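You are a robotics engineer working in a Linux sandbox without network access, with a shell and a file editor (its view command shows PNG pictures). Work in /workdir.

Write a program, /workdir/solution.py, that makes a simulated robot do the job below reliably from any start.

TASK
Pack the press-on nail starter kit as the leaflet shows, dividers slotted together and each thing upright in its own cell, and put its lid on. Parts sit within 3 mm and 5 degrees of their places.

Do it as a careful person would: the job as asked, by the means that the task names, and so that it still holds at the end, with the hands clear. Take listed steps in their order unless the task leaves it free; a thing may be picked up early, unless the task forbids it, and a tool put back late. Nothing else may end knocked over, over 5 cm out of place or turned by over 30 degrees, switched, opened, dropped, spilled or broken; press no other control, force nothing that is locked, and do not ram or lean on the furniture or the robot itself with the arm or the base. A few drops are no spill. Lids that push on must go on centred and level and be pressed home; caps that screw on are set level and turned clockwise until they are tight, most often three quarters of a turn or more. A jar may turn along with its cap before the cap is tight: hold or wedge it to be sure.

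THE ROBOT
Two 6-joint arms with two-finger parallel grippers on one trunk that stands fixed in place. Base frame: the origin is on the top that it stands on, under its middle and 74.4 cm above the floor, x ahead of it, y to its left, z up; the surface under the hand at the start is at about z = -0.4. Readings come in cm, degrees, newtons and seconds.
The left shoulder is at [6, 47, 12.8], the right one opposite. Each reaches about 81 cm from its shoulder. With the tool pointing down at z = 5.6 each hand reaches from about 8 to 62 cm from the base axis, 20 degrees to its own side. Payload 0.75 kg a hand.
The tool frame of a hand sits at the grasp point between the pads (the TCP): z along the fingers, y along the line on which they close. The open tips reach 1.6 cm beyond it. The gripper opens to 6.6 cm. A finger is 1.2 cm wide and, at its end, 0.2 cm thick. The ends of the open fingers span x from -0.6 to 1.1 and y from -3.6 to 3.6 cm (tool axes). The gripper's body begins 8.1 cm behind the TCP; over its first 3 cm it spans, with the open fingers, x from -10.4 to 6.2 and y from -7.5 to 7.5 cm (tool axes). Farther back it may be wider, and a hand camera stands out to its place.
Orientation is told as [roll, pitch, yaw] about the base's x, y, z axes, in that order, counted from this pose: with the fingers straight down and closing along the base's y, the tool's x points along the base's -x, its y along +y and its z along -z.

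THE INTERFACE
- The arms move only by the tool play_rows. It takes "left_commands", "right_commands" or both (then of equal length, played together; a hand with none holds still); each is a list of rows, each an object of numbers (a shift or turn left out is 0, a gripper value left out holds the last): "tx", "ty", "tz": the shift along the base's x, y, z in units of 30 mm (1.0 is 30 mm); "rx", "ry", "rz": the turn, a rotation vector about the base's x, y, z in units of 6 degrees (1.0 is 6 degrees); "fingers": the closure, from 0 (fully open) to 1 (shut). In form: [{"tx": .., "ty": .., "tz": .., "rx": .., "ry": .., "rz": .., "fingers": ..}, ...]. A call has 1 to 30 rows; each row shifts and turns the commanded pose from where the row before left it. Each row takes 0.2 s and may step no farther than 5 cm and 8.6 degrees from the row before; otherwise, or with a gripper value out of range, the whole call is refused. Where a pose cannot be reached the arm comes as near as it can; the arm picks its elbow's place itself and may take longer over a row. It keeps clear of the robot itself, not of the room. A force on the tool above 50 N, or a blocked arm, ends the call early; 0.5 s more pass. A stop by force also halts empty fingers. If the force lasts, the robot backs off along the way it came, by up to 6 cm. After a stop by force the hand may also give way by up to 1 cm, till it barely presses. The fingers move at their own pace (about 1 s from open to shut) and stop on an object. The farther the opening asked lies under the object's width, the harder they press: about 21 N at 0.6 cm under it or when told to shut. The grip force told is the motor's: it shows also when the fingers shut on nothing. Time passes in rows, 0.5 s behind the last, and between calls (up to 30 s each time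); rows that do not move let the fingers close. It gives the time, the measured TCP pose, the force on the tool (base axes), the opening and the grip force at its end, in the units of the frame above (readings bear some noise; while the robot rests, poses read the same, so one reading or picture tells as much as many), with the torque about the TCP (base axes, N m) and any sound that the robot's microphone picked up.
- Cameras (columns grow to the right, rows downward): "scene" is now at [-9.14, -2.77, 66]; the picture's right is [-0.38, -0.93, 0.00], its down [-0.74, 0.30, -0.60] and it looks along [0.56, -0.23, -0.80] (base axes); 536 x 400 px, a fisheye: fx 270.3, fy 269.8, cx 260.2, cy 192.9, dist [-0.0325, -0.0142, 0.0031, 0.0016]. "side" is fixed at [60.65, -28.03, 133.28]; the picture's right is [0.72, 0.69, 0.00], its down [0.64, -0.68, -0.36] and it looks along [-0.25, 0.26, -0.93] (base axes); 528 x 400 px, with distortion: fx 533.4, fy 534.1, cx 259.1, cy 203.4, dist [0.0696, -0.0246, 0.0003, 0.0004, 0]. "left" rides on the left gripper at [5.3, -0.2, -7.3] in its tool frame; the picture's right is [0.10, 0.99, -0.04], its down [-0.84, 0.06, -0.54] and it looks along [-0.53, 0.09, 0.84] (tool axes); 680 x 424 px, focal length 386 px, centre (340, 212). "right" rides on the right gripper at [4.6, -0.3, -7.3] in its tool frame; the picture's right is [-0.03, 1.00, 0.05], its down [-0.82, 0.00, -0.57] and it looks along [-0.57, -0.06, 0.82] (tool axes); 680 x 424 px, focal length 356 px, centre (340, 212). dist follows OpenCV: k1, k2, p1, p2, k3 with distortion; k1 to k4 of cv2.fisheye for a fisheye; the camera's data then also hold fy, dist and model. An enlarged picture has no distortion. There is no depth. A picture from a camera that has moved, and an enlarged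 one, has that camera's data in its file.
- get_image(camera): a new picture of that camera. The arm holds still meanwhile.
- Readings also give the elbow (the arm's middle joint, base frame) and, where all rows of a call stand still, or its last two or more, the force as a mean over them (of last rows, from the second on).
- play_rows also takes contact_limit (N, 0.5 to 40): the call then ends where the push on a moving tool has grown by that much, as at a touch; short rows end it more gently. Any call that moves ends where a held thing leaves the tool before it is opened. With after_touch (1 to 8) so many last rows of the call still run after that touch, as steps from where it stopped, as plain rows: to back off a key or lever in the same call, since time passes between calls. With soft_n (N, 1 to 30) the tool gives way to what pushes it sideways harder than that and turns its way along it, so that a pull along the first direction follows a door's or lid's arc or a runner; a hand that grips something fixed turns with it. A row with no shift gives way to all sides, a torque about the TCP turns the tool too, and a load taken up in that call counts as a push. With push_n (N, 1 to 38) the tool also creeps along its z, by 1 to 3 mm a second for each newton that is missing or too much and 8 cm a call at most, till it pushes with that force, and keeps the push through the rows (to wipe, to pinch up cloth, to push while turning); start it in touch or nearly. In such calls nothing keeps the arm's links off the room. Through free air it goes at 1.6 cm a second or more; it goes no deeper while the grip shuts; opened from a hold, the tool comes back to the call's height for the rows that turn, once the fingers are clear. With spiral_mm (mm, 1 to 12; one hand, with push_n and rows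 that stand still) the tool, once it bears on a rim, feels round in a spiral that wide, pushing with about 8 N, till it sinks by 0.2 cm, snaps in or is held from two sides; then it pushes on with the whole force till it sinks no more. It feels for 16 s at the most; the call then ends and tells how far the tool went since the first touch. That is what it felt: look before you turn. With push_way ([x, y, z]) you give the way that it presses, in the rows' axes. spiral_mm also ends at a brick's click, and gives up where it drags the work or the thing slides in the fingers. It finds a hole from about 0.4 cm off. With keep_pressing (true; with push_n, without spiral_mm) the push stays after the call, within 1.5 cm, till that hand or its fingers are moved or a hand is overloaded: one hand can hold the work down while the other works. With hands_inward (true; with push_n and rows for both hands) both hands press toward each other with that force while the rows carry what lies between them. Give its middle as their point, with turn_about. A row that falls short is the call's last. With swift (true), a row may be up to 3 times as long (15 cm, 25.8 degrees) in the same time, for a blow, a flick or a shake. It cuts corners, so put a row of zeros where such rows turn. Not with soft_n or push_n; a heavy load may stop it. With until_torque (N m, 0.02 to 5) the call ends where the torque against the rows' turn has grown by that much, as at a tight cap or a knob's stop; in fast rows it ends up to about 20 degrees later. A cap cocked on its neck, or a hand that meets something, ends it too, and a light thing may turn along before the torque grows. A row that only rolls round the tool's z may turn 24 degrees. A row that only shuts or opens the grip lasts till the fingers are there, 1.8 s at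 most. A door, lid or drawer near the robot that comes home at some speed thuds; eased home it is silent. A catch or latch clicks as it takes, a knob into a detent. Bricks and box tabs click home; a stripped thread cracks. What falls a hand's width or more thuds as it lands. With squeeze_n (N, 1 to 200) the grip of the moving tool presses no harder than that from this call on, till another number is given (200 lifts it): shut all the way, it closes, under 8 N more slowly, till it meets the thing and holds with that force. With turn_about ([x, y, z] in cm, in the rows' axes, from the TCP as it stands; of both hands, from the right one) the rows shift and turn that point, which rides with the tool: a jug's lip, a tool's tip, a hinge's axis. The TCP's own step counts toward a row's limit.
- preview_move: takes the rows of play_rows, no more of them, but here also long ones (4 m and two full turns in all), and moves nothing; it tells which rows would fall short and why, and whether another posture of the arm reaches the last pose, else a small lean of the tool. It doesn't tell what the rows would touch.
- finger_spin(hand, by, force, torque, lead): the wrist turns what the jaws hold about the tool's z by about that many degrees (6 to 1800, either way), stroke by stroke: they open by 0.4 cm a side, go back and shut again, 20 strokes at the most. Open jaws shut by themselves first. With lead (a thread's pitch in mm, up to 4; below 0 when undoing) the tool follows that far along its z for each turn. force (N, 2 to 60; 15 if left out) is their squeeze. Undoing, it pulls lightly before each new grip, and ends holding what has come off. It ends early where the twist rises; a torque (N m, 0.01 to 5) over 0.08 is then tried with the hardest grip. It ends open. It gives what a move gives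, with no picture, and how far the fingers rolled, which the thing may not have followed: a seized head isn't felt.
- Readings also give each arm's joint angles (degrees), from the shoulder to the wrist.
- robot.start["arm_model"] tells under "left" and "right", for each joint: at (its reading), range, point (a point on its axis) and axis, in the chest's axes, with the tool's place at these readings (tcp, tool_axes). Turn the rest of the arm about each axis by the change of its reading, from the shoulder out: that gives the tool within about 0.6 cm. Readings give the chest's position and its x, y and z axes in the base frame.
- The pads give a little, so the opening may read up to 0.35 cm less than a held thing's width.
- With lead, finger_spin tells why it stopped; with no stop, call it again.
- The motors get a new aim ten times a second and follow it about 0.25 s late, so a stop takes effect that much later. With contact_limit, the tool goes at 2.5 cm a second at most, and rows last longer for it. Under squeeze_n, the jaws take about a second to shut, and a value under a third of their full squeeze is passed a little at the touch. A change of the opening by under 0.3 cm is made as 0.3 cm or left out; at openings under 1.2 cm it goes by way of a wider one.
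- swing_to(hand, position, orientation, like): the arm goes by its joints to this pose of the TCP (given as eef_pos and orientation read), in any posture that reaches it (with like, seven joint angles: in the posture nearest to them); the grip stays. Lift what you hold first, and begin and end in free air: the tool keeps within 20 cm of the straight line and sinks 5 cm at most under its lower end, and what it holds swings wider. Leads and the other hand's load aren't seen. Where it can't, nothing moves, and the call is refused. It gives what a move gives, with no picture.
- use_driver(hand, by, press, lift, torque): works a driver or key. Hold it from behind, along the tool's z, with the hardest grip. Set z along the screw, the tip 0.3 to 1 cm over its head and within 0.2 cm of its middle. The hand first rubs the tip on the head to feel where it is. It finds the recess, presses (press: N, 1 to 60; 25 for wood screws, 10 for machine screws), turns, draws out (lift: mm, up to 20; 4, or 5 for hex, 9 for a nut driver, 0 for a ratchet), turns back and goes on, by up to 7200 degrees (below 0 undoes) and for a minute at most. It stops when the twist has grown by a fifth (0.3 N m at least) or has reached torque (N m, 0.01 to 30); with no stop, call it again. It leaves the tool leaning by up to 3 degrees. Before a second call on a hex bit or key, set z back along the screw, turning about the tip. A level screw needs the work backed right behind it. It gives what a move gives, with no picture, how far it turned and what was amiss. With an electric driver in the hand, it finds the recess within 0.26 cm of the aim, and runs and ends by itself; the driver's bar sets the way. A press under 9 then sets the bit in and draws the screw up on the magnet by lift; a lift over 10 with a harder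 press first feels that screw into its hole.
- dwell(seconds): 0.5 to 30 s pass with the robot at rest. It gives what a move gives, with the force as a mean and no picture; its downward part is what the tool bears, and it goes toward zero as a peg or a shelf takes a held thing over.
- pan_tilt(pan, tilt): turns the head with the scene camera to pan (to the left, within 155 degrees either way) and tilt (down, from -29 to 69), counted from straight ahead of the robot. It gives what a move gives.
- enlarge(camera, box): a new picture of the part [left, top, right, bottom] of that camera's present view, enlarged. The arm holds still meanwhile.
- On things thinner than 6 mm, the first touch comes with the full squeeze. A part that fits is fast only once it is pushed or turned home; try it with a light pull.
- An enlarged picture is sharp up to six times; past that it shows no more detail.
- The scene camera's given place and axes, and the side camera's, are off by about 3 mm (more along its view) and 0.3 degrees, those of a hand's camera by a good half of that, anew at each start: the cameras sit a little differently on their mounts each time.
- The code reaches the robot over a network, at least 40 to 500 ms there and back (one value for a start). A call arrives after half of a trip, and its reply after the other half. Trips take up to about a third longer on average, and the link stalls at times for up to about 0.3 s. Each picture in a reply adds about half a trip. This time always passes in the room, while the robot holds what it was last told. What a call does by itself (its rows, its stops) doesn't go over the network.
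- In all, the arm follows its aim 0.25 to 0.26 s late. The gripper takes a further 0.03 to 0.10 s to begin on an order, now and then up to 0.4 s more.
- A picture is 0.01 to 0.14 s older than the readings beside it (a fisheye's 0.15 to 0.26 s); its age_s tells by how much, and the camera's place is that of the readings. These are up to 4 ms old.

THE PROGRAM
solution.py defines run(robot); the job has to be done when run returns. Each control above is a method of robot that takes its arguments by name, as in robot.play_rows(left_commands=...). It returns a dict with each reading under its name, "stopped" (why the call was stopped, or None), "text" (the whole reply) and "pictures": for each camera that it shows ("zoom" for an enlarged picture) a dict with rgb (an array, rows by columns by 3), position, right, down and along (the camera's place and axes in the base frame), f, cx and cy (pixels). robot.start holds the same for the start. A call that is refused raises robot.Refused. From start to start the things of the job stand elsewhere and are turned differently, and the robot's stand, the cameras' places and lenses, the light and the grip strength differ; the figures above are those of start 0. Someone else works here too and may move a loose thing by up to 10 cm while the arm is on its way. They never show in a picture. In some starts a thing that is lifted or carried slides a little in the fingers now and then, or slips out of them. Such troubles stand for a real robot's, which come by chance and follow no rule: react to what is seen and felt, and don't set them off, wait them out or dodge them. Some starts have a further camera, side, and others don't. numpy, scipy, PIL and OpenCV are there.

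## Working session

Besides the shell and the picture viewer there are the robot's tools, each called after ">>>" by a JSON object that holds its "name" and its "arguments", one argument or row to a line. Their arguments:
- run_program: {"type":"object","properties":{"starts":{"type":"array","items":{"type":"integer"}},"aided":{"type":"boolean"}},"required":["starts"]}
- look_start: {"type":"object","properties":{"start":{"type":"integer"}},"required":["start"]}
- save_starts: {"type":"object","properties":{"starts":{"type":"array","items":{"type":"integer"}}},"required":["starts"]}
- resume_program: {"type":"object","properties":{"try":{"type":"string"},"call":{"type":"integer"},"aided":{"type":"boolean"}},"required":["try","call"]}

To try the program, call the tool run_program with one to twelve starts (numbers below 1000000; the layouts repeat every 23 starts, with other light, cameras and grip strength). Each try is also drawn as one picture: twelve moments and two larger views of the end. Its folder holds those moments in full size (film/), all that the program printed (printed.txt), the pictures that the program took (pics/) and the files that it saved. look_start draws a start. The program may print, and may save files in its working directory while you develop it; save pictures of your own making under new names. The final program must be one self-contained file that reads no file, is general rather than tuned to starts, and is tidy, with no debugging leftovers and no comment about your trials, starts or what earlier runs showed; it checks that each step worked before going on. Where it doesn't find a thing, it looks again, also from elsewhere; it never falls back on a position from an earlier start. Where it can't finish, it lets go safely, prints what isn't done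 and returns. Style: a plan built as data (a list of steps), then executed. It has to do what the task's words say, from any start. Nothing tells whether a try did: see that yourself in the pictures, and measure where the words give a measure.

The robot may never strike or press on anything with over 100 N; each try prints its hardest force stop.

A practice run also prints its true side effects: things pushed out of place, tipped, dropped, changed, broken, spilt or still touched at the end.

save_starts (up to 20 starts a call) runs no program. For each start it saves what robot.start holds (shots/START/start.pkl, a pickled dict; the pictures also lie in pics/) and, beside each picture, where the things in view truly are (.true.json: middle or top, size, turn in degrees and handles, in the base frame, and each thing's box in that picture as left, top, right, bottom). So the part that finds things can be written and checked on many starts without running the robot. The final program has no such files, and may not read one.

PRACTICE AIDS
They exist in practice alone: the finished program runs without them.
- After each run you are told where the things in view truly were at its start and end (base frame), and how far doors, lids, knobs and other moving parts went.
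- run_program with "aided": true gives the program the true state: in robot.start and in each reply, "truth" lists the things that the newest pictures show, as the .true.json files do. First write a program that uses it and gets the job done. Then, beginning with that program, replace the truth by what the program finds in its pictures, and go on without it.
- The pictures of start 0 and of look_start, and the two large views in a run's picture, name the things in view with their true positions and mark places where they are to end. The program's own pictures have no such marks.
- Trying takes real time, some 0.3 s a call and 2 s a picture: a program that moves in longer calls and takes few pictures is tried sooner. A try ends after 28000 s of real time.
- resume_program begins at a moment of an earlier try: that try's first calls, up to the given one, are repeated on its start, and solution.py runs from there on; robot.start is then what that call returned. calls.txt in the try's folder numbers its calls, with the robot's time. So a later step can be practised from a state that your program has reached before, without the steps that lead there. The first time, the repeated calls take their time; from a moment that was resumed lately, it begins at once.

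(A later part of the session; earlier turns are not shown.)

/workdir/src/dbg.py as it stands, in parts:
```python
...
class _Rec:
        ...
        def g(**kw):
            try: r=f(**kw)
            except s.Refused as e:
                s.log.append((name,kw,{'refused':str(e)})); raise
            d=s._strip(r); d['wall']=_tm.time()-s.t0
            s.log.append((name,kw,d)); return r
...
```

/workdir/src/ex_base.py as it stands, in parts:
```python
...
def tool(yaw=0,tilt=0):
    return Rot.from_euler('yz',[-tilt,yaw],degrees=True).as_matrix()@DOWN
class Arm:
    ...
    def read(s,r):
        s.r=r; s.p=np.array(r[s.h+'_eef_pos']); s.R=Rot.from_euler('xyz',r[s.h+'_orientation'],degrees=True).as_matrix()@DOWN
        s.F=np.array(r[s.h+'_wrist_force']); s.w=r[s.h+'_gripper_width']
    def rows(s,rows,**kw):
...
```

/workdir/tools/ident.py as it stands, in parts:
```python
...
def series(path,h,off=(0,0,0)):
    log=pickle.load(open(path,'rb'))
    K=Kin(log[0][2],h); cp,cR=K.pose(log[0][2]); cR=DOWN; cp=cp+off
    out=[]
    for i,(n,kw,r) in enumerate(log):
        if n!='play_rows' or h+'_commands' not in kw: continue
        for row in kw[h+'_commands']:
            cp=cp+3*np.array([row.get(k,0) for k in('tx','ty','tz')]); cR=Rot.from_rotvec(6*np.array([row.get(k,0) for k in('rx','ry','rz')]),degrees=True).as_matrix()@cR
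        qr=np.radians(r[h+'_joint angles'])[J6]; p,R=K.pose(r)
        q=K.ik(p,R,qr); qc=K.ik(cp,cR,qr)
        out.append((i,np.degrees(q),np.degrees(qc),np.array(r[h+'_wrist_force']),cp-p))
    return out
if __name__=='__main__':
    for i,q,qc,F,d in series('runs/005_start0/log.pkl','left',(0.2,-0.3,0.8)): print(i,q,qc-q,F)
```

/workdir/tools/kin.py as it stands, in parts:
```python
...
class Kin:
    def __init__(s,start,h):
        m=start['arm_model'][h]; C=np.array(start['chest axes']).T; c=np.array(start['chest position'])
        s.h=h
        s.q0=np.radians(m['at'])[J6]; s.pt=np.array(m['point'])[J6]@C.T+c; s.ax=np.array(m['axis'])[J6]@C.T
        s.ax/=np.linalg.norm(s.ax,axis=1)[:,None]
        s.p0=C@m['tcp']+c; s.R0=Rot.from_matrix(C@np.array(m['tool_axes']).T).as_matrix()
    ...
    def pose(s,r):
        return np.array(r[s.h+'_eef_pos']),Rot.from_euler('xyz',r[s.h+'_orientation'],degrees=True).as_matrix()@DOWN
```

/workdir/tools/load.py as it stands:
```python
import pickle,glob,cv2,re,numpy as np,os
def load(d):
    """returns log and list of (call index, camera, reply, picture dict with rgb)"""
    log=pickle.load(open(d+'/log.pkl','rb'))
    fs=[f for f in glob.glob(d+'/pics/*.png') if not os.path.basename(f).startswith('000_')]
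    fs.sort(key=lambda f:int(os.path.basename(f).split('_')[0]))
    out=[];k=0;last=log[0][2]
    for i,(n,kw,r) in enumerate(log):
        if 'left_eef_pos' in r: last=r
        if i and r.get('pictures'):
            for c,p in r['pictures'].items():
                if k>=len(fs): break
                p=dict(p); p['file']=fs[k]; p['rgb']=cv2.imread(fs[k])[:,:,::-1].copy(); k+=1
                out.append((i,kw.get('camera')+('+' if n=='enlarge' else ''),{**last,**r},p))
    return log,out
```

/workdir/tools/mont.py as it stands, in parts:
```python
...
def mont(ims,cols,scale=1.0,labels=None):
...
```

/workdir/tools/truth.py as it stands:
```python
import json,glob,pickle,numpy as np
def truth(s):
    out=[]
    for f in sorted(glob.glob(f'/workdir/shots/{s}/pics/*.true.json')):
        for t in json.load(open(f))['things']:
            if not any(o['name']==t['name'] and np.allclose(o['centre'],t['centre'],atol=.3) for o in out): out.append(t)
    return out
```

View /workdir/pics/m.png

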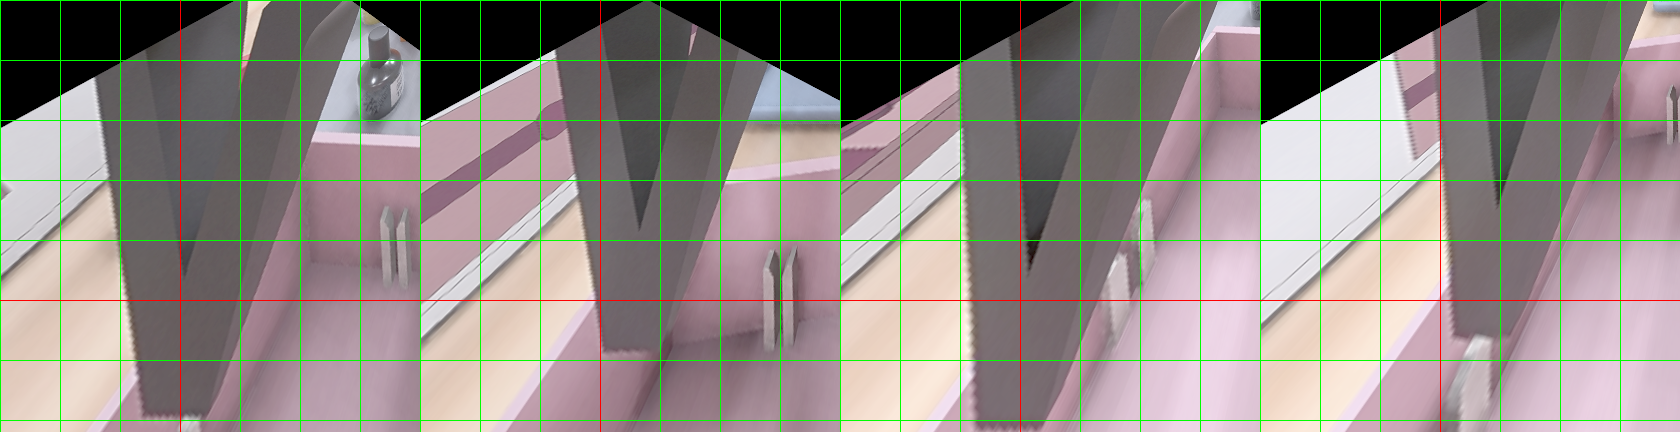

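```bash
cd /workdir; python3 - <<'E'
import sys; sys.path.insert(0,'tools')
from load import *; from mont import mont
log,P=load('runs/006_start1')
a=[P[k][3]['rgb'][:,:,::-1] for k in(17,22,23,16)]
log,P=load('runs/006_start8')
a+=[P[k][3]['rgb'][:,:,::-1] for k in(17,16)]
cv2.imwrite('pics/m.png',mont(a,3,.9))
E
python3 - <<'E'
import sys; sys.path.insert(0,'/workdir/tools')
from truth import *
from collections import defaultdict
D=defaultdict(list);Z=defaultdict(list)
for s in range(23):
    T=truth(s); g=lambda n:[t for t in T if t['name']==n][0]
    k=(g('starter kit box')['size'][0]/18.3+g('long divider')['size'][0]/17.39+g('bow lid')['size'][0]/19.05)/3
    for t in T: D[t['name']].append(np.array(t['size'])/k); Z[t['name']].append(t['foot_top_z'][0]-g('starter kit box')['foot_top_z'][0])
for n in D: print(n,np.mean(D[n],0).round(3),np.std(D[n],0).round(3),np.mean(Z[n]).round(2),np.median(Z[n]).round(2))
E
```

```text
starter kit box [18.292  9.44   6.349] [0.023 0.031 0.03 ] 0.0 0.0
long divider [17.385  0.201  3.087] [0.021 0.004 0.028] 0.58 0.6
short divider [8.533 0.201 3.087] [0.032 0.004 0.028] 0.58 0.6
upper tier [18.292  9.44   2.991] [0.023 0.031 0.027] 0.59 0.6
bow lid [19.064 10.212  3.759] [0.026 0.024 0.028] 0.59 0.6
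mini glue bottle [2.891 2.891 5.293] [0.028 0.028 0.026] 0.58 0.6
mini oil bottle [2.991 2.991 5.293] [0.027 0.027 0.026] 0.45 0.6
mini buffer block [2.695 2.695 5.293] [0.029 0.029 0.026] 0.58 0.6
mini lotion bottle [3.275 3.275 5.293] [0.028 0.028 0.026] 0.53 0.6
base coat bottle [3.087 3.087 5.293] [0.028 0.028 0.026] 0.51 0.6
top coat bottle [3.087 3.087 5.293] [0.028 0.028 0.026] 0.56 0.6
mini remover bottle [3.275 3.275 5.293] [0.028 0.028 0.026] 0.45 0.6
glitter vial [2.795 2.795 5.293] [0.029 0.029 0.026] 0.43 0.6
nail case [7.125 5.006 1.831] [0.029 0.029 0.024] 0.6 0.6
```

View /workdir/pics/m.png

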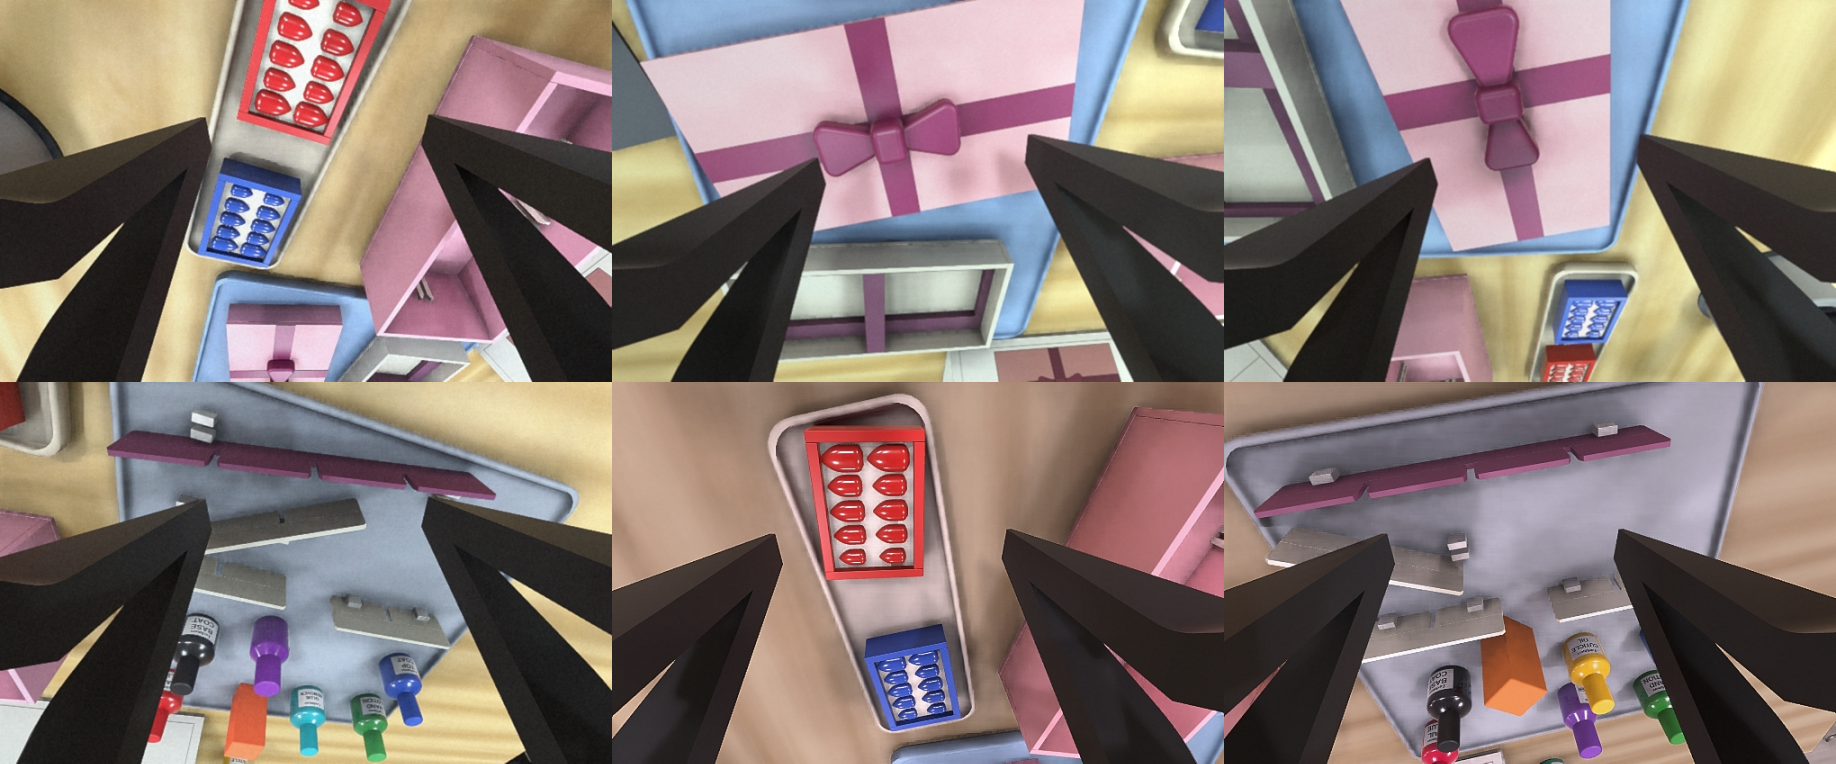

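```bash
cd /workdir; cat > src/10_geometry.py <<'E'
"""Packs the press-on nail starter kit.

Every part has a shape model whose edges are fitted to the pictures of the head
and hand cameras. The same fits calibrate the arms, whose readings are off by
millimetres and degrees. Lengths are in cm, angles in radians, poses are 4x4.
"""
import itertools
from collections import namedtuple

import cv2
import numpy as np
from scipy import ndimage
from scipy.spatial import ConvexHull
from scipy.spatial.transform import Rotation

DEG = np.pi / 180
UP = np.array([0.0, 0.0, 1.0])


# ---------------------------------------------------------------- geometry

def twist(d):
    """The pose given by a shift d[:3] and a rotation vector d[3:]."""
    pose = np.eye(4)
    pose[:3, :3] = cv2.Rodrigues(np.array(d[3:6], float))[0]
    pose[:3, 3] = d[:3]
    return pose


def untwist(pose):
    return np.r_[pose[:3, 3], Rotation.from_matrix(pose[:3, :3]).as_rotvec()]


def at(x=0.0, y=0.0, z=0.0, yaw=0.0):
    return twist([x, y, z, 0, 0, yaw])


def inverse(pose):
    out = np.eye(4)
    out[:3, :3] = pose[:3, :3].T
    out[:3, 3] = -pose[:3, :3].T @ pose[:3, 3]
    return out


def apply(pose, points):
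    return np.asarray(points, float) @ pose[:3, :3].T + pose[:3, 3]


def yaw_of(pose):
    return np.arctan2(pose[1, 0], pose[0, 0])


def wrap(angle, period=2 * np.pi):
    return (angle + period / 2) % period - period / 2


def norm(v):
    return np.sqrt(np.sum(np.square(v), axis=-1))


def unit(v):
    return v / np.maximum(norm(v), 1e-9)[..., None]


class Shape:
    """A union of convex solids, each given as (corner points, material)."""

    def __init__(self, solids, scale=1.0):
        self.solids = [np.array(points, float) * scale for points, _ in solids]
        self.materials = [material for _, material in solids]
        self.points = np.vstack(self.solids)
        planes, edges, first = [], [], 0
        for k, points in enumerate(self.solids):
            hull = ConvexHull(points)
            faces, face = np.unique(hull.equations.round(4) + 0.0, axis=0, return_inverse=True)
            planes.append(faces)
            for i, simplex in enumerate(hull.simplices):
                for corner, j in enumerate(hull.neighbors[i]):
                    if i < j and face[i] != face[j]:
                        edges.append((first + np.delete(simplex, corner), faces[face[[i, j]], :3], k))
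            first += len(points)
        most = max(map(len, planes))
        self.planes = np.array([np.vstack([p] + [p[:1]] * (most - len(p))) for p in planes])
        self.ends, self.normals, self.owner = (np.array(column) for column in zip(*edges))
        self.low, self.high = self.points.min(0), self.points.max(0)
        self.middle = (self.low + self.high) / 2
        self.radius = norm(self.points - self.middle).max()

    def cast(self, origin, rays):
        """Distance, solid and surface normal of each ray's first hit."""
        slope = np.einsum("nk,spk->nsp", rays, self.planes[..., :3], optimize=True) + 1e-12
        reach = -(self.planes[..., :3] @ origin + self.planes[..., 3]) / slope
        entries = np.where(slope < 0, reach, -np.inf)
        enter, leave = entries.max(2), np.where(slope > 0, reach, np.inf).min(2)
        enter = np.where((enter < leave) & (enter > 0), enter, np.inf)
        rows, solid = np.arange(len(rays)), enter.argmin(1)
        return enter[rows, solid], solid, self.planes[solid, entries[rows, solid].argmax(1), :3]

    def distance(self, points):
        """How far each point lies outside the shape, at the least."""
        beyond = np.einsum("nk,spk->nsp", points, self.planes[..., :3], optimize=True)
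        return (beyond + self.planes[..., 3]).max(2).min(1)


class Body:
    """A frame, with or without a shape, that may ride on a parent."""

    def __init__(self, pose, shape=None, parent=None, name=""):
        self.pose, self.shape, self.parent, self.name = pose, shape, parent, name

    def world(self):
        return self.parent.world() @ self.pose if self.parent else self.pose

    def rides_on(self, other):
        return self is other or (self.parent is not None and self.parent.rides_on(other))

    def middle(self):
        return apply(self.world(), self.shape.middle)
E
cat > src/30_vision.py <<'E'


# ---------------------------------------------------------------- edge fitting

# From log RGB to (brightness, red against green, yellow against blue). Differences
# of these do not depend on a camera's exposure or colour cast.
TONE = np.array([[0.3, 0.3, 0.3], [0.71, -0.71, 0.0], [0.41, 0.41, -0.82]], np.float32)
SIDE_SHADE = 0.35


def tone(rgb):
    return np.log(np.asarray(rgb, np.float32) + 12) @ TONE.T


class View(Body):
    """A pinhole picture together with the frame of its camera."""

    def __init__(self, picture):
        pose = at(*picture["position"])
        axes = np.array([picture["right"], picture["down"], picture["along"]]).T
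        pose[:3, :3] = Rotation.from_matrix(axes).as_matrix()
        super().__init__(pose)
        self.f, self.centre = picture["f"], np.array([picture["cx"], picture["cy"]]) - 0.5
        self.rgb = cv2.GaussianBlur(picture["rgb"].astype(np.float32), (0, 0), 0.7)
        self.size = np.array(self.rgb.shape[1::-1])
        self.clear = np.ones(self.rgb.shape[:2], np.float32)

    def project(self, points):
        local = apply(inverse(self.world()), points)
        return local[..., :2] / np.maximum(local[..., 2:], 0.2) * self.f + self.centre

    def rays(self, pixels):
        flat = (pixels - self.centre) / self.f
        return unit(np.concatenate([flat, np.ones_like(flat[..., :1])], -1)) @ self.world()[:3, :3].T

    def on_plane(self, pixels, z):
        eye, rays = self.world()[:3, 3], self.rays(pixels)
        return eye + rays * (z - eye[2]) / np.minimum(rays[..., 2:], -0.05)

    def hide(self, points, margin):
        """Marks what lies behind the hull of these points as not to be used."""
        hull = cv2.convexHull(np.clip(self.project(points), -2e4, 2e4).astype(np.int32))
        cv2.fillConvexPoly(self.clear, hull, 0)
        cv2.polylines(self.clear, [hull], True, 0, 2 * int(margin) + 1)


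def lookup(image, pixels):
    """Bilinear samples of an image at an array of pixels; 0 outside it."""
    flat = pixels.reshape(-1, 2).astype(np.float32)
    grid = np.resize(flat, (len(flat) // 1000 + 1, 1000, 2))
    values = cv2.remap(image, grid, None, cv2.INTER_LINEAR)
    return values.reshape(-1, *image.shape[2:])[:len(flat)].reshape(*pixels.shape[:-1], *image.shape[2:])


Edges = namedtuple("Edges", "body edge local along step")


def edge_points(view, body, spacing):
    """Evenly spread points on the outlines and sharp creases of a body's solids."""
    shape, pose = body.shape, body.world()
    eye = apply(inverse(pose), view.world()[:3, 3])
    a, b = shape.points[shape.ends[:, 0]], shape.points[shape.ends[:, 1]]
    facing = (np.einsum("efk,ek->ef", shape.normals, eye - a) > 0).sum(1)
    sharp = (shape.normals[:, 0] * shape.normals[:, 1]).sum(1) < 0.6
    length = norm(b - a) * ((facing == 1) | ((facing == 2) & sharp))
    length *= norm(np.cross(unit(b - a), unit(eye - a)))
    total = np.cumsum(length)
    gap = spacing * norm(eye - shape.middle) / view.f
    marks = np.arange(gap / 2, total[-1], gap)
    edge = np.searchsorted(total, marks)
    share = ((total[edge] - marks) / length[edge])[:, None]
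    return edge, b[edge] + (a - b)[edge] * share, unit(b - a)[edge]


def across(view, points, along):
    """Pixels of points on edges, and the edges' normals in the picture."""
    pixels = view.project(points)
    tangent = unit(view.project(points + 0.01 * along) - pixels)
    return pixels, tangent[:, ::-1] * [1, -1]


def agreement(seen, step):
    """0 to 1: how well a seen step of tone matches the expected one."""
    size, wanted = norm(seen), norm(step)
    cosine = np.maximum((seen * step).sum(-1) / (size * wanted + 1e-6), 0)
    return cosine ** 2 * size ** 2 / (size ** 2 + (0.03 + 0.2 * wanted) ** 2)


class Scene:
    """What stands on the table, and the tones in which it shows."""

    def __init__(self):
        self.bodies = []
        self.table = -0.5
        self.tones = {material: tone(rgb) for material, rgb in COLOURS.items()}
        self.ground = None

    def ground_tone(self, points):
        cells = np.clip((points[:, :2] - MAP_CORNER) / MAP_CELL, 0, np.array(self.ground.shape[1::-1]) - 1)
        return lookup(self.ground, cells)

    def render(self, view, pixels, bodies):
        """Distance and expected tone at these pixels."""
        eye, rays = view.world()[:3, 3], view.rays(pixels)
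        depth = np.full(len(rays), np.inf)
        tones = self.ground_tone(view.on_plane(pixels, self.table))
        for body in bodies:
            near = np.flatnonzero(norm(np.cross(rays, body.middle() - eye)) < body.shape.radius)
            if len(near):
                pose = body.world()
                reach, solid, normal = body.shape.cast(apply(inverse(pose), eye), rays[near] @ pose[:3, :3])
                hit = reach < depth[near]
                shown = np.array([self.tones[m] for m in body.shape.materials])[solid[hit]]
                shown[:, 0] -= SIDE_SHADE * (1 - normal[hit] @ pose[2, :3])
                depth[near[hit]], tones[near[hit]] = reach[hit], shown
        return depth, tones

    def edges(self, view, body, spacing=5.0):
        """The body's edge points that show in a view, with the step of tone across each."""
        edge, local, along = edge_points(view, body, spacing)
        pose = body.world()
        points = apply(pose, local)
        pixels, normal = across(view, points, along @ pose[:3, :3].T)
        keep = np.flatnonzero(lookup(view.clear, pixels) > 0.99)
        sides = np.vstack([pixels[keep] - 1.3 * normal[keep], pixels[keep] + 1.3 * normal[keep]])
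        bodies = self.bodies + [body] * (body not in self.bodies)
        depth, tones = self.render(view, sides, bodies)
        beyond = depth.reshape(2, -1) - norm(points[keep] - view.world()[:3, 3])
        step = tones[len(keep):] - tones[:len(keep)]
        shows = (np.abs(beyond).min(0) < 0.5) & (beyond.min(0) > -0.8) & (norm(step) > 0.1)
        keep = keep[shows]
        return Edges(body, edge[keep], local[keep], along[keep], step[shows])


def placed(view, edges):
    pose = edges.body.world()
    points = apply(pose, edges.local)
    return (points, *across(view, points, edges.along @ pose[:3, :3].T))


def match(view, edges, reach):
    """For each edge point: the best pixel within reach along its normal, the normal, a score."""
    _, pixels, normal = placed(view, edges)
    offsets = np.arange(-int(reach) - 3, int(reach) + 4)
    line = pixels[:, None] + normal[:, None] * offsets[:, None]
    aside = (normal[:, ::-1] * [1.5, -1.5])[:, None]
    rgb = (lookup(view.rgb, line - aside) + lookup(view.rgb, line) + lookup(view.rgb, line + aside)) / 3
    clear = np.minimum(lookup(view.clear, line - aside), lookup(view.clear, line + aside)) > 0.99
    tones = tone(rgb)
    change = rgb[:, 2:] - rgb[:, :-2]
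    slope = norm(change - 0.5 * change.mean(2, keepdims=True))
    left, mid, right = slope[:, :-2], slope[:, 1:-1], slope[:, 2:]
    score = agreement(tones[:, 4:] - tones[:, :-4], edges.step[:, None])
    score *= (mid >= left) & (mid > right) & clear[:, 4:] & clear[:, :-4]
    place = offsets[2:-2] + np.clip(0.5 * (right - left) / np.maximum(2 * mid - left - right, 1e-6), -1, 1)
    best = np.arange(len(pixels)), (score * np.exp(-(place / (reach + 0.5)) ** 2)).argmax(1)
    return pixels + normal * place[best][:, None], normal, score[best]


def support(view, edges, within=1.5):
    """0 to 1 for each edge point: how clearly the picture shows it where it is expected."""
    if not len(edges.local):
        return np.zeros(0)
    found, _, score = match(view, edges, within)
    return score * (norm(found - placed(view, edges)[1]) < within)


def fit(scene, sights, free, reaches=(8, 5, 3, 2), priors=None):
    """Moves the free bodies until the models' edges lie on those in the pictures.

    sights lists (view, body) pairs; free gives for each body the spread of its pose about
    its prior, along and about its own axes. Returns the covariance of each body's pose.
    """
    priors = {body: body.pose for body in free} | (priors or {})
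    stiffness = np.concatenate([1 / np.maximum(spread, 1e-5) ** 2 for spread in free.values()])
    normal_matrix = np.diag(stiffness)
    for turn, reach in enumerate(reaches):
        if turn % 2 == 0:
            seen = [(view, scene.edges(view, body)) for view, body in sights]
        matches = [(view, edges, *match(view, edges, reach)) for view, edges in seen if len(edges.local)]
        for width in (0.7 * reach, 0.5 * reach, 0.35 * reach):
            normal_matrix = np.diag(stiffness)
            pull = stiffness * np.concatenate([untwist(inverse(body.pose) @ priors[body]) for body in free])
            for view, edges, found, normal, score in matches:
                points, pixels, _ = placed(view, edges)
                camera = view.world()
                inward = -((pixels - view.centre) * normal).sum(1, keepdims=True)
                gradient = np.hstack([view.f * normal, inward]) @ camera[:3, :3].T
                gradient /= ((points - camera[:3, 3]) @ camera[:3, 2])[:, None]
                columns = []
                for body in free:
                    sign, pose = edges.body.rides_on(body) - view.rides_on(body), body.world()
                    columns += [sign * gradient @ pose[:3, :3],
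                                sign * np.cross(points - pose[:3, 3], gradient) @ pose[:3, :3]]
                jacobian = np.hstack(columns)
                miss = ((found - pixels) * normal).sum(1)
                weight = score / (1 + (miss / width) ** 2) ** 2 / PIXEL_NOISE ** 2
                normal_matrix += jacobian.T @ (jacobian * weight[:, None])
                pull += jacobian.T @ (weight * miss)
            for body, step in zip(free, np.linalg.solve(normal_matrix, pull).reshape(-1, 6)):
                body.pose = body.pose @ twist(step)
    covariance = np.linalg.inv(normal_matrix)
    return {body: covariance[6 * k:6 * k + 6, 6 * k:6 * k + 6] for k, body in enumerate(free)}


def slopes(view, blur):
    """The change of tone to the right and downward at each pixel, scaled to a step's height."""
    tones = cv2.GaussianBlur(tone(view.rgb), (0, 0), blur)
    clear = cv2.erode(view.clear, np.ones((2 * int(blur) + 3,) * 2, np.uint8), borderValue=0)
    down, right = np.gradient(tones, axis=(0, 1))
    return np.stack([right, down], 2) * (2.8 * blur * clear)[..., None, None]


def shifted_scores(slope_map, pixels, normal, step, shifts):
    """Mean agreement of edge points with a picture, for each shift of them all."""
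    spots = np.rint(pixels + shifts[:, None]).astype(int)
    height, width = slope_map.shape[:2]
    there = slope_map[np.clip(spots[..., 1], 0, height - 1), np.clip(spots[..., 0], 0, width - 1)]
    normal = normal.astype(np.float32)
    return agreement(there[:, :, 0] * normal[:, :1] + there[:, :, 1] * normal[:, 1:], step).mean(1)


def square_grid(reach, pitch):
    line = pitch * np.arange(-int(reach / pitch), int(reach / pitch) + 1)
    return np.stack(np.meshgrid(line, line), -1).reshape(-1, 2)


def swivel(scene, view, bodies, angle):
    """Turns a hand camera's tool, by up to an angle, to where the bodies' edges agree best."""
    slope_map = slopes(view, 2.5)
    seen = [scene.edges(view, body, 12) for body in bodies]
    _, pixels, normal = (np.vstack(column) for column in zip(*[placed(view, edges) for edges in seen]))
    step = np.vstack([edges.step for edges in seen])
    shifts = square_grid(angle * view.f, 4)
    best = (0, np.zeros(3))
    for roll in np.unique(square_grid(angle, 1.5 * DEG)) if len(step) else []:
        spin = at(yaw=roll)[:2, :2]
        scores = shifted_scores(slope_map, (pixels - view.centre) @ spin.T + view.centre,
                                normal @ spin.T, step, shifts)
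        if scores.max() > best[0]:
            right, down = shifts[scores.argmax()] / view.f
            best = (scores.max(), [0.9 * down, -0.9 * right, -roll])
    view.parent.pose = view.world() @ twist([0, 0, 0, *best[1]]) @ inverse(view.pose)
E
cat > tools/pshapes.py <<'E'
import numpy as np, itertools
PIXEL_NOISE=1.5; MAP_CORNER=np.array([0.,-60]); MAP_CELL=.5
COLOURS={'pink':(215,150,175),'rib':(200,185,175),'cream':(215,210,200),'plum':(125,62,105),'lid':(225,170,185),'ribbon':(145,65,110),
 'red':(205,45,52),'yellow':(220,190,60),'orange':(235,115,45),'green':(60,155,70),'black':(48,46,50),'blue':(55,100,195),'teal':(50,165,165),'purple':(135,62,185),'finger':(40,38,38)}
def block(x,y,z,m): return (list(itertools.product(x,y,z)),m)
def frame(x,y,w,z,m,wy=None):
    wy=w if wy is None else wy
    return [block((-x,x),(s*y,s*(y-wy)),z,m) for s in(1,-1)]+[block((s*x,s*(x-w)),(wy-y,y-wy),z,m) for s in(1,-1)]
def prism(xz,y,m): return ([(x,v,z) for x,z in xz for v in y],m)
def box(L=9.5,W=4.9,H=6.6,wall=.35,floor=.3,pitch=4.6,gap=.2,rib=.55,top=3.5,ch=.5,chw=.15,out=.5):
    S=frame(L,W,wall,(0,H),'pink')+[block((wall-L,L-wall),(wall-W,W-wall),(0,floor),'pink')]
    prof=[(gap,floor),(rib,floor),(rib,top),(gap+chw,top),(gap,top-ch)]
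    for s,t in itertools.product((1,-1),repeat=2):
        S+=[prism([(c*pitch+s*a,z) for a,z in prof],(t*(W-wall),t*(W-wall-out)),'rib') for c in(-1,0,1)]
        S+=[([(t*x,s*a,z) for a,z in prof for x in(L-wall,L-wall-out)],'rib')]
    return S
def long(L=9.03,T=.11,H=3.2,pitch=4.6,gap=.17,slot=1.6,ch=.3,chw=.15):
    S=[block((-L,L),(-T,T),(0,slot),'plum')]
    side=lambda c,s:[(c+s*gap,slot),(c+s*gap,H-ch),(c+s*(gap+chw),H)]
    for s in(1,-1):
        S+=[prism(side(0,s)+side(s*pitch,-s),(-T,T),'plum'),prism(side(s*pitch,s)+[(s*L,slot),(s*L,H)],(-T,T),'plum')]
    return S
def short(L=4.43,T=.11,H=3.2,gap=.17,slot=1.6):
    return [block((-L,L),(-T,T),(slot,H),'cream')]+[block((s*gap,s*L),(-T,T),(0,slot),'cream') for s in(1,-1)]
def tier(L=9.5,W=4.9,H=3.1,wall=.35,foot=.4,floor=.7,bar=.6,bart=3.0,px=8.3,py=2.8,pad=1.3,ins=.45):
    return frame(L,W,wall,(foot,H),'cream')+[block((ins-L,L-ins),(ins-W,W-ins),(0,floor),'cream'),block((-bar,bar),(wall-W,W-wall),(floor,bart),'plum')]+frame(L-wall,W-wall,L-wall-px,(floor,pad),'plum',W-wall-py)
def lid(L=9.9,W=5.3,H=2.2,rb=.7,kx=.6,ky=.85,kt=3.9,bx=3.1,by=1.3,by0=.6,bt=3.4):
    S=[block((-L,L),(-W,W),(0,H),'lid'),block((-L,L),(-rb,rb),(H,H+.02),'ribbon'),block((-rb,rb),(-W,W),(H,H+.02),'ribbon'),block((-kx,kx),(-ky,ky),(H,kt),'ribbon')]
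    for s in(1,-1): S+=[([(s*x,t*y,z) for x,y in((kx,by0),(bx-.4,by),(bx,by-.3)) for t in(1,-1) for z in(H,bt)],'ribbon')]
    return S
def case(m='red',L=3.7,W=2.6,H=1.9,wall=.4,bed=1.3):
    return frame(L,W,wall,(0,H),m)+[block((wall-L,L-wall),(wall-W,W-wall),(0,bed),'cream')]
def rnd(rz,m): return ([(r*np.cos(a),r*np.sin(a),z) for r,z in rz for a in np.arange(20)*np.pi/10],m)
def bottle(m='red',R=1.5,body=2.8,neck=3.5,cap=.7,H=5.5,nr=.7):
    return [rnd([(R,0),(R,body)],m),rnd([(R,body),(nr,neck)],m),rnd([(cap,neck),(cap,H)],m)]
def buffer(a=1.4,H=5.5): return [block((-a,a),(-a,a),(0,H),'orange')]
def finger(s=1,tip=1.6,x0=-.35,x1=.6,t=.2,X0=-.95,X1=1.6,T=1.3):
    return [([(x,s*y,tip) for x in(x0,x1) for y in(0,t)]+[(x,s*y,-3) for x in(X0,X1) for y in(0,T)],'finger')]
BOT={'mini glue bottle':('red',1.5),'mini oil bottle':('yellow',1.55),'mini lotion bottle':('green',1.7),'base coat bottle':('black',1.6),'top coat bottle':('blue',1.6),'mini remover bottle':('teal',1.7),'glitter vial':('purple',1.45)}
E
cat > tools/eng.py <<'E'
import sys; sys.path.insert(0,'/workdir/tools')
from load import *; from mont import mont; from kin import Kin,J6; from pshapes import *; from truth import truth
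for f in('10_geometry','30_vision'): exec(open(f'/workdir/src/{f}.py').read())
np.set_printoptions(precision=2,suppress=True,linewidth=200,sign=' ',floatmode='fixed')
def ground(scene,v):
    g=np.stack(np.meshgrid(np.arange(0,80,.5),np.arange(-60,60,.5),[scene.table]),-1)[:,:,0]
    rgb=lookup(v.rgb,np.clip(v.project(g),0,v.size-1))
    scene.ground=tone(cv2.medianBlur(rgb.astype('u1'),15))
def draw(scene,v,bodies,sc=1):
    im=cv2.resize(v.rgb[:,:,::-1].astype('u1'),None,fx=sc,fy=sc)
    for b in bodies:
        e=scene.edges(v,b); s=support(v,e)
        for p,q in zip(placed(v,e)[1],s): cv2.circle(im,tuple(int(x) for x in np.rint(((p+.5)*sc-.5)*8)),8,(0,255,0) if q>.3 else (255,0,0),-1,cv2.LINE_AA,3)
    return im
def toolpose(r,h):
    T=at(*r[h+'_eef_pos']); T[:3,:3]=Rotation.from_euler('xyz',r[h+'_orientation'],degrees=True).as_matrix()@np.diag([-1.,1,-1]); return T
def handview(start,h,r,p):
    mount=inverse(toolpose(start,h))@View({**start['pictures'][h],'rgb':np.zeros((4,4,3))}).pose
    v=View(p); tool=Body(v.pose@inverse(mount)); v.pose=mount; v.parent=tool; v.read=tool.pose.copy(); w=r[h+'_gripper_width']; v.w=w; v.q=np.radians(r[h+'_joint angles'])[J6]; v.h=h
    for s in(1,-1):
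        F=np.array(finger(s)[0][0])+[0,s*w/2,0]
        v.hide(apply(tool.pose,F),10); v.hide(apply(tool.pose,np.array(block((-1.2,2.1),(0,s*3.5),(-2.8,-6),0)[0])+[0,s*w/2,0]),10)
    return v
E
cat > tools/t1.py <<'E'
from eng import *
d='runs/005_start0'; log,P=load(d); T=truth(0)
b=[t for t in T if 'box' in t['name']][0]; k=b['size'][0]/19
sc=Scene(); sc.table=b['foot_top_z'][0]; sc.ground=np.zeros((240,160,3),'f')+tone((215,175,135))
B=Body(at(*b['centre'][:2],sc.table,b['yaw']*DEG),Shape(box(),k)); sc.bodies=[B]
v=View(P[1][3]); import time; t=time.time()
fit(sc,[(v,B)],{B:[1,1,1,0,0,.1]},(15,8,5,3,2)); print(untwist(B.pose),time.time()-t); ims=[draw(sc,v,[B])]
for i,c,r,p in P:
    if c not in('left',): continue
    v=handview(log[0][2],c,r,p); t=time.time()
    swivel(sc,v,[B],8*DEG)
    C=fit(sc,[(v,B)],{v.parent:[1,1,1,.1,.1,.1]},(14,10,8,5,3,2))
    e=untwist(inverse(v.read)@v.parent.pose); R=v.read[:3,:3]
    print(i,np.degrees(v.q).round(),'tool',e[:3],e[3:]/DEG,'base',R@e[:3],R@e[3:]/DEG,support(v,sc.edges(v,B)).mean().round(2))
    ims.append(draw(sc,v,[B]))
print(time.time()-t,np.sqrt(np.diag(C[v.parent]))*[10,10,10,57,57,57])
cv2.imwrite('pics/m.png',mont([ims[i] for i in(0,1,2,4,5,9)],3,.9))
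E
python3 tools/t1.py
```

```text
[33.97  2.15 -0.76 -0.00  0.00 -1.60] 0.058718204498291016
7 [ 58.00  37.00  47.00   0.00  96.00  58.00] tool [ 0.70 -0.62  0.49] [ 0.23 -3.07  5.48] base [-0.71 -0.61 -0.49] [-0.27 -3.01 -5.51] 0.41
9 [ 58.00  38.00  55.00   0.00  87.00  58.00] tool [ 0.74 -0.59  0.49] [ 0.53 -3.18  6.07] base [-0.74 -0.58 -0.49] [-0.52 -3.21 -6.05] 0.44
12 [ 54.00  36.00  63.00   0.00  83.00  25.00] tool [ 0.49 -0.97  0.16] [-1.72 -3.67  6.26] base [-0.90 -0.61 -0.15] [-0.42 -3.94 -6.32] 0.27
14 [ 57.00  38.00  55.00   2.00  88.00 -33.00] tool [-0.65 -0.45  0.50] [-3.72 -0.52  5.92] base [-0.46 -0.66 -0.48] [-0.67 -3.79 -5.86] 0.39
17 [ 54.00  27.00  79.00  13.00  59.00 -42.00] tool [-0.48 -0.52  0.62] [-3.16 -0.22  7.07] base [-0.53 -0.65 -0.42] [-0.27 -5.32 -5.63] 0.39
19 [ 57.00  37.00  55.00   2.00  88.00 -78.00] tool [-0.80  0.45  0.60] [-1.80  0.73  5.93] base [-0.26 -0.89 -0.58] [-0.90 -1.90 -5.87] 0.41
21 [  57.00   38.00   55.00    1.00   86.00 -123.00] tool [-0.52  1.03  0.53] [-0.84  3.06  6.11] base [-0.52 -1.04 -0.50] [-0.91 -3.17 -6.05] 0.41
25 [ 67.00  41.00  54.00 -20.00  80.00  70.00] tool [ 0.85 -0.83 -0.22] [ 1.57 -2.45  6.32] base [-0.86 -0.83 -0.12] [ 0.77 -2.21 -6.55] 0.42
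27 [ 56.00  32.00  68.00  -1.00  81.00 101.00] tool [ 1.12 -0.02  0.44] [ 1.96 -1.82  5.98] base [-0.78 -0.79 -0.47] [-0.09 -2.49 -6.05] 0.42
29 [ 57.00  37.00  56.00   2.00  86.00  58.00] tool [ 0.73 -0.61  0.56] [ 0.12 -3.12  5.85] base [-0.73 -0.63 -0.54] [-0.17 -3.21 -5.79] 0.4
39 [ 56.00  39.00  53.00   2.00  88.00  57.00] tool [ 0.70 -0.63  0.56] [ 0.09 -3.00  5.88] base [-0.71 -0.64 -0.53] [-0.20 -3.07 -5.85] 0.4
48 [ 57.00  39.00  54.00   2.00  87.00  57.00] tool [ 0.74 -0.59  0.57] [ 0.17 -3.28  5.81] base [-0.75 -0.60 -0.54] [-0.29 -3.33 -5.78] 0.4
57 [ 57.00  37.00  58.00   2.00  86.00  57.00] tool [ 0.75 -0.54  0.56] [ 0.44 -3.30  6.10] base [-0.76 -0.55 -0.54] [-0.60 -3.31 -6.09] 0.4
66 [ 57.00  38.00  56.00   2.00  87.00  57.00] tool [ 0.75 -0.61  0.57] [ 0.07 -3.21  5.81] base [-0.75 -0.63 -0.54] [-0.17 -3.28 -5.77] 0.4
75 [ 57.00  38.00  54.00   2.00  89.00  57.00] tool [ 0.73 -0.59  0.54] [ 0.30 -3.25  5.77] base [-0.74 -0.61 -0.51] [-0.41 -3.32 -5.72] 0.4
84 [ 57.00  38.00  54.00   2.00  87.00  57.00] tool [ 0.75 -0.58  0.56] [ 0.31 -3.20  5.85] base [-0.75 -0.60 -0.53] [-0.38 -3.32 -5.78] 0.41
86 [ 57.00  38.00  55.00   2.00  87.00  57.00] tool [ 0.77 -0.67  0.55] [ 0.06 -3.26  5.90] base [-0.77 -0.69 -0.52] [-0.13 -3.38 -5.83] 0.39
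88 [ 57.00  38.00  55.00   2.00  87.00  57.00] tool [ 0.78 -0.62  0.55] [ 0.28 -3.28  5.96] base [-0.78 -0.64 -0.52] [-0.36 -3.41 -5.88] 0.37
90 [ 57.00  38.00  55.00   2.00  87.00  57.00] tool [ 0.78 -0.66  0.56] [ 0.07 -3.27  5.91] base [-0.79 -0.69 -0.53] [-0.14 -3.40 -5.84] 0.36
0.2570474147796631 [ 0.29  0.64  0.12  0.32  0.15  0.11]
```

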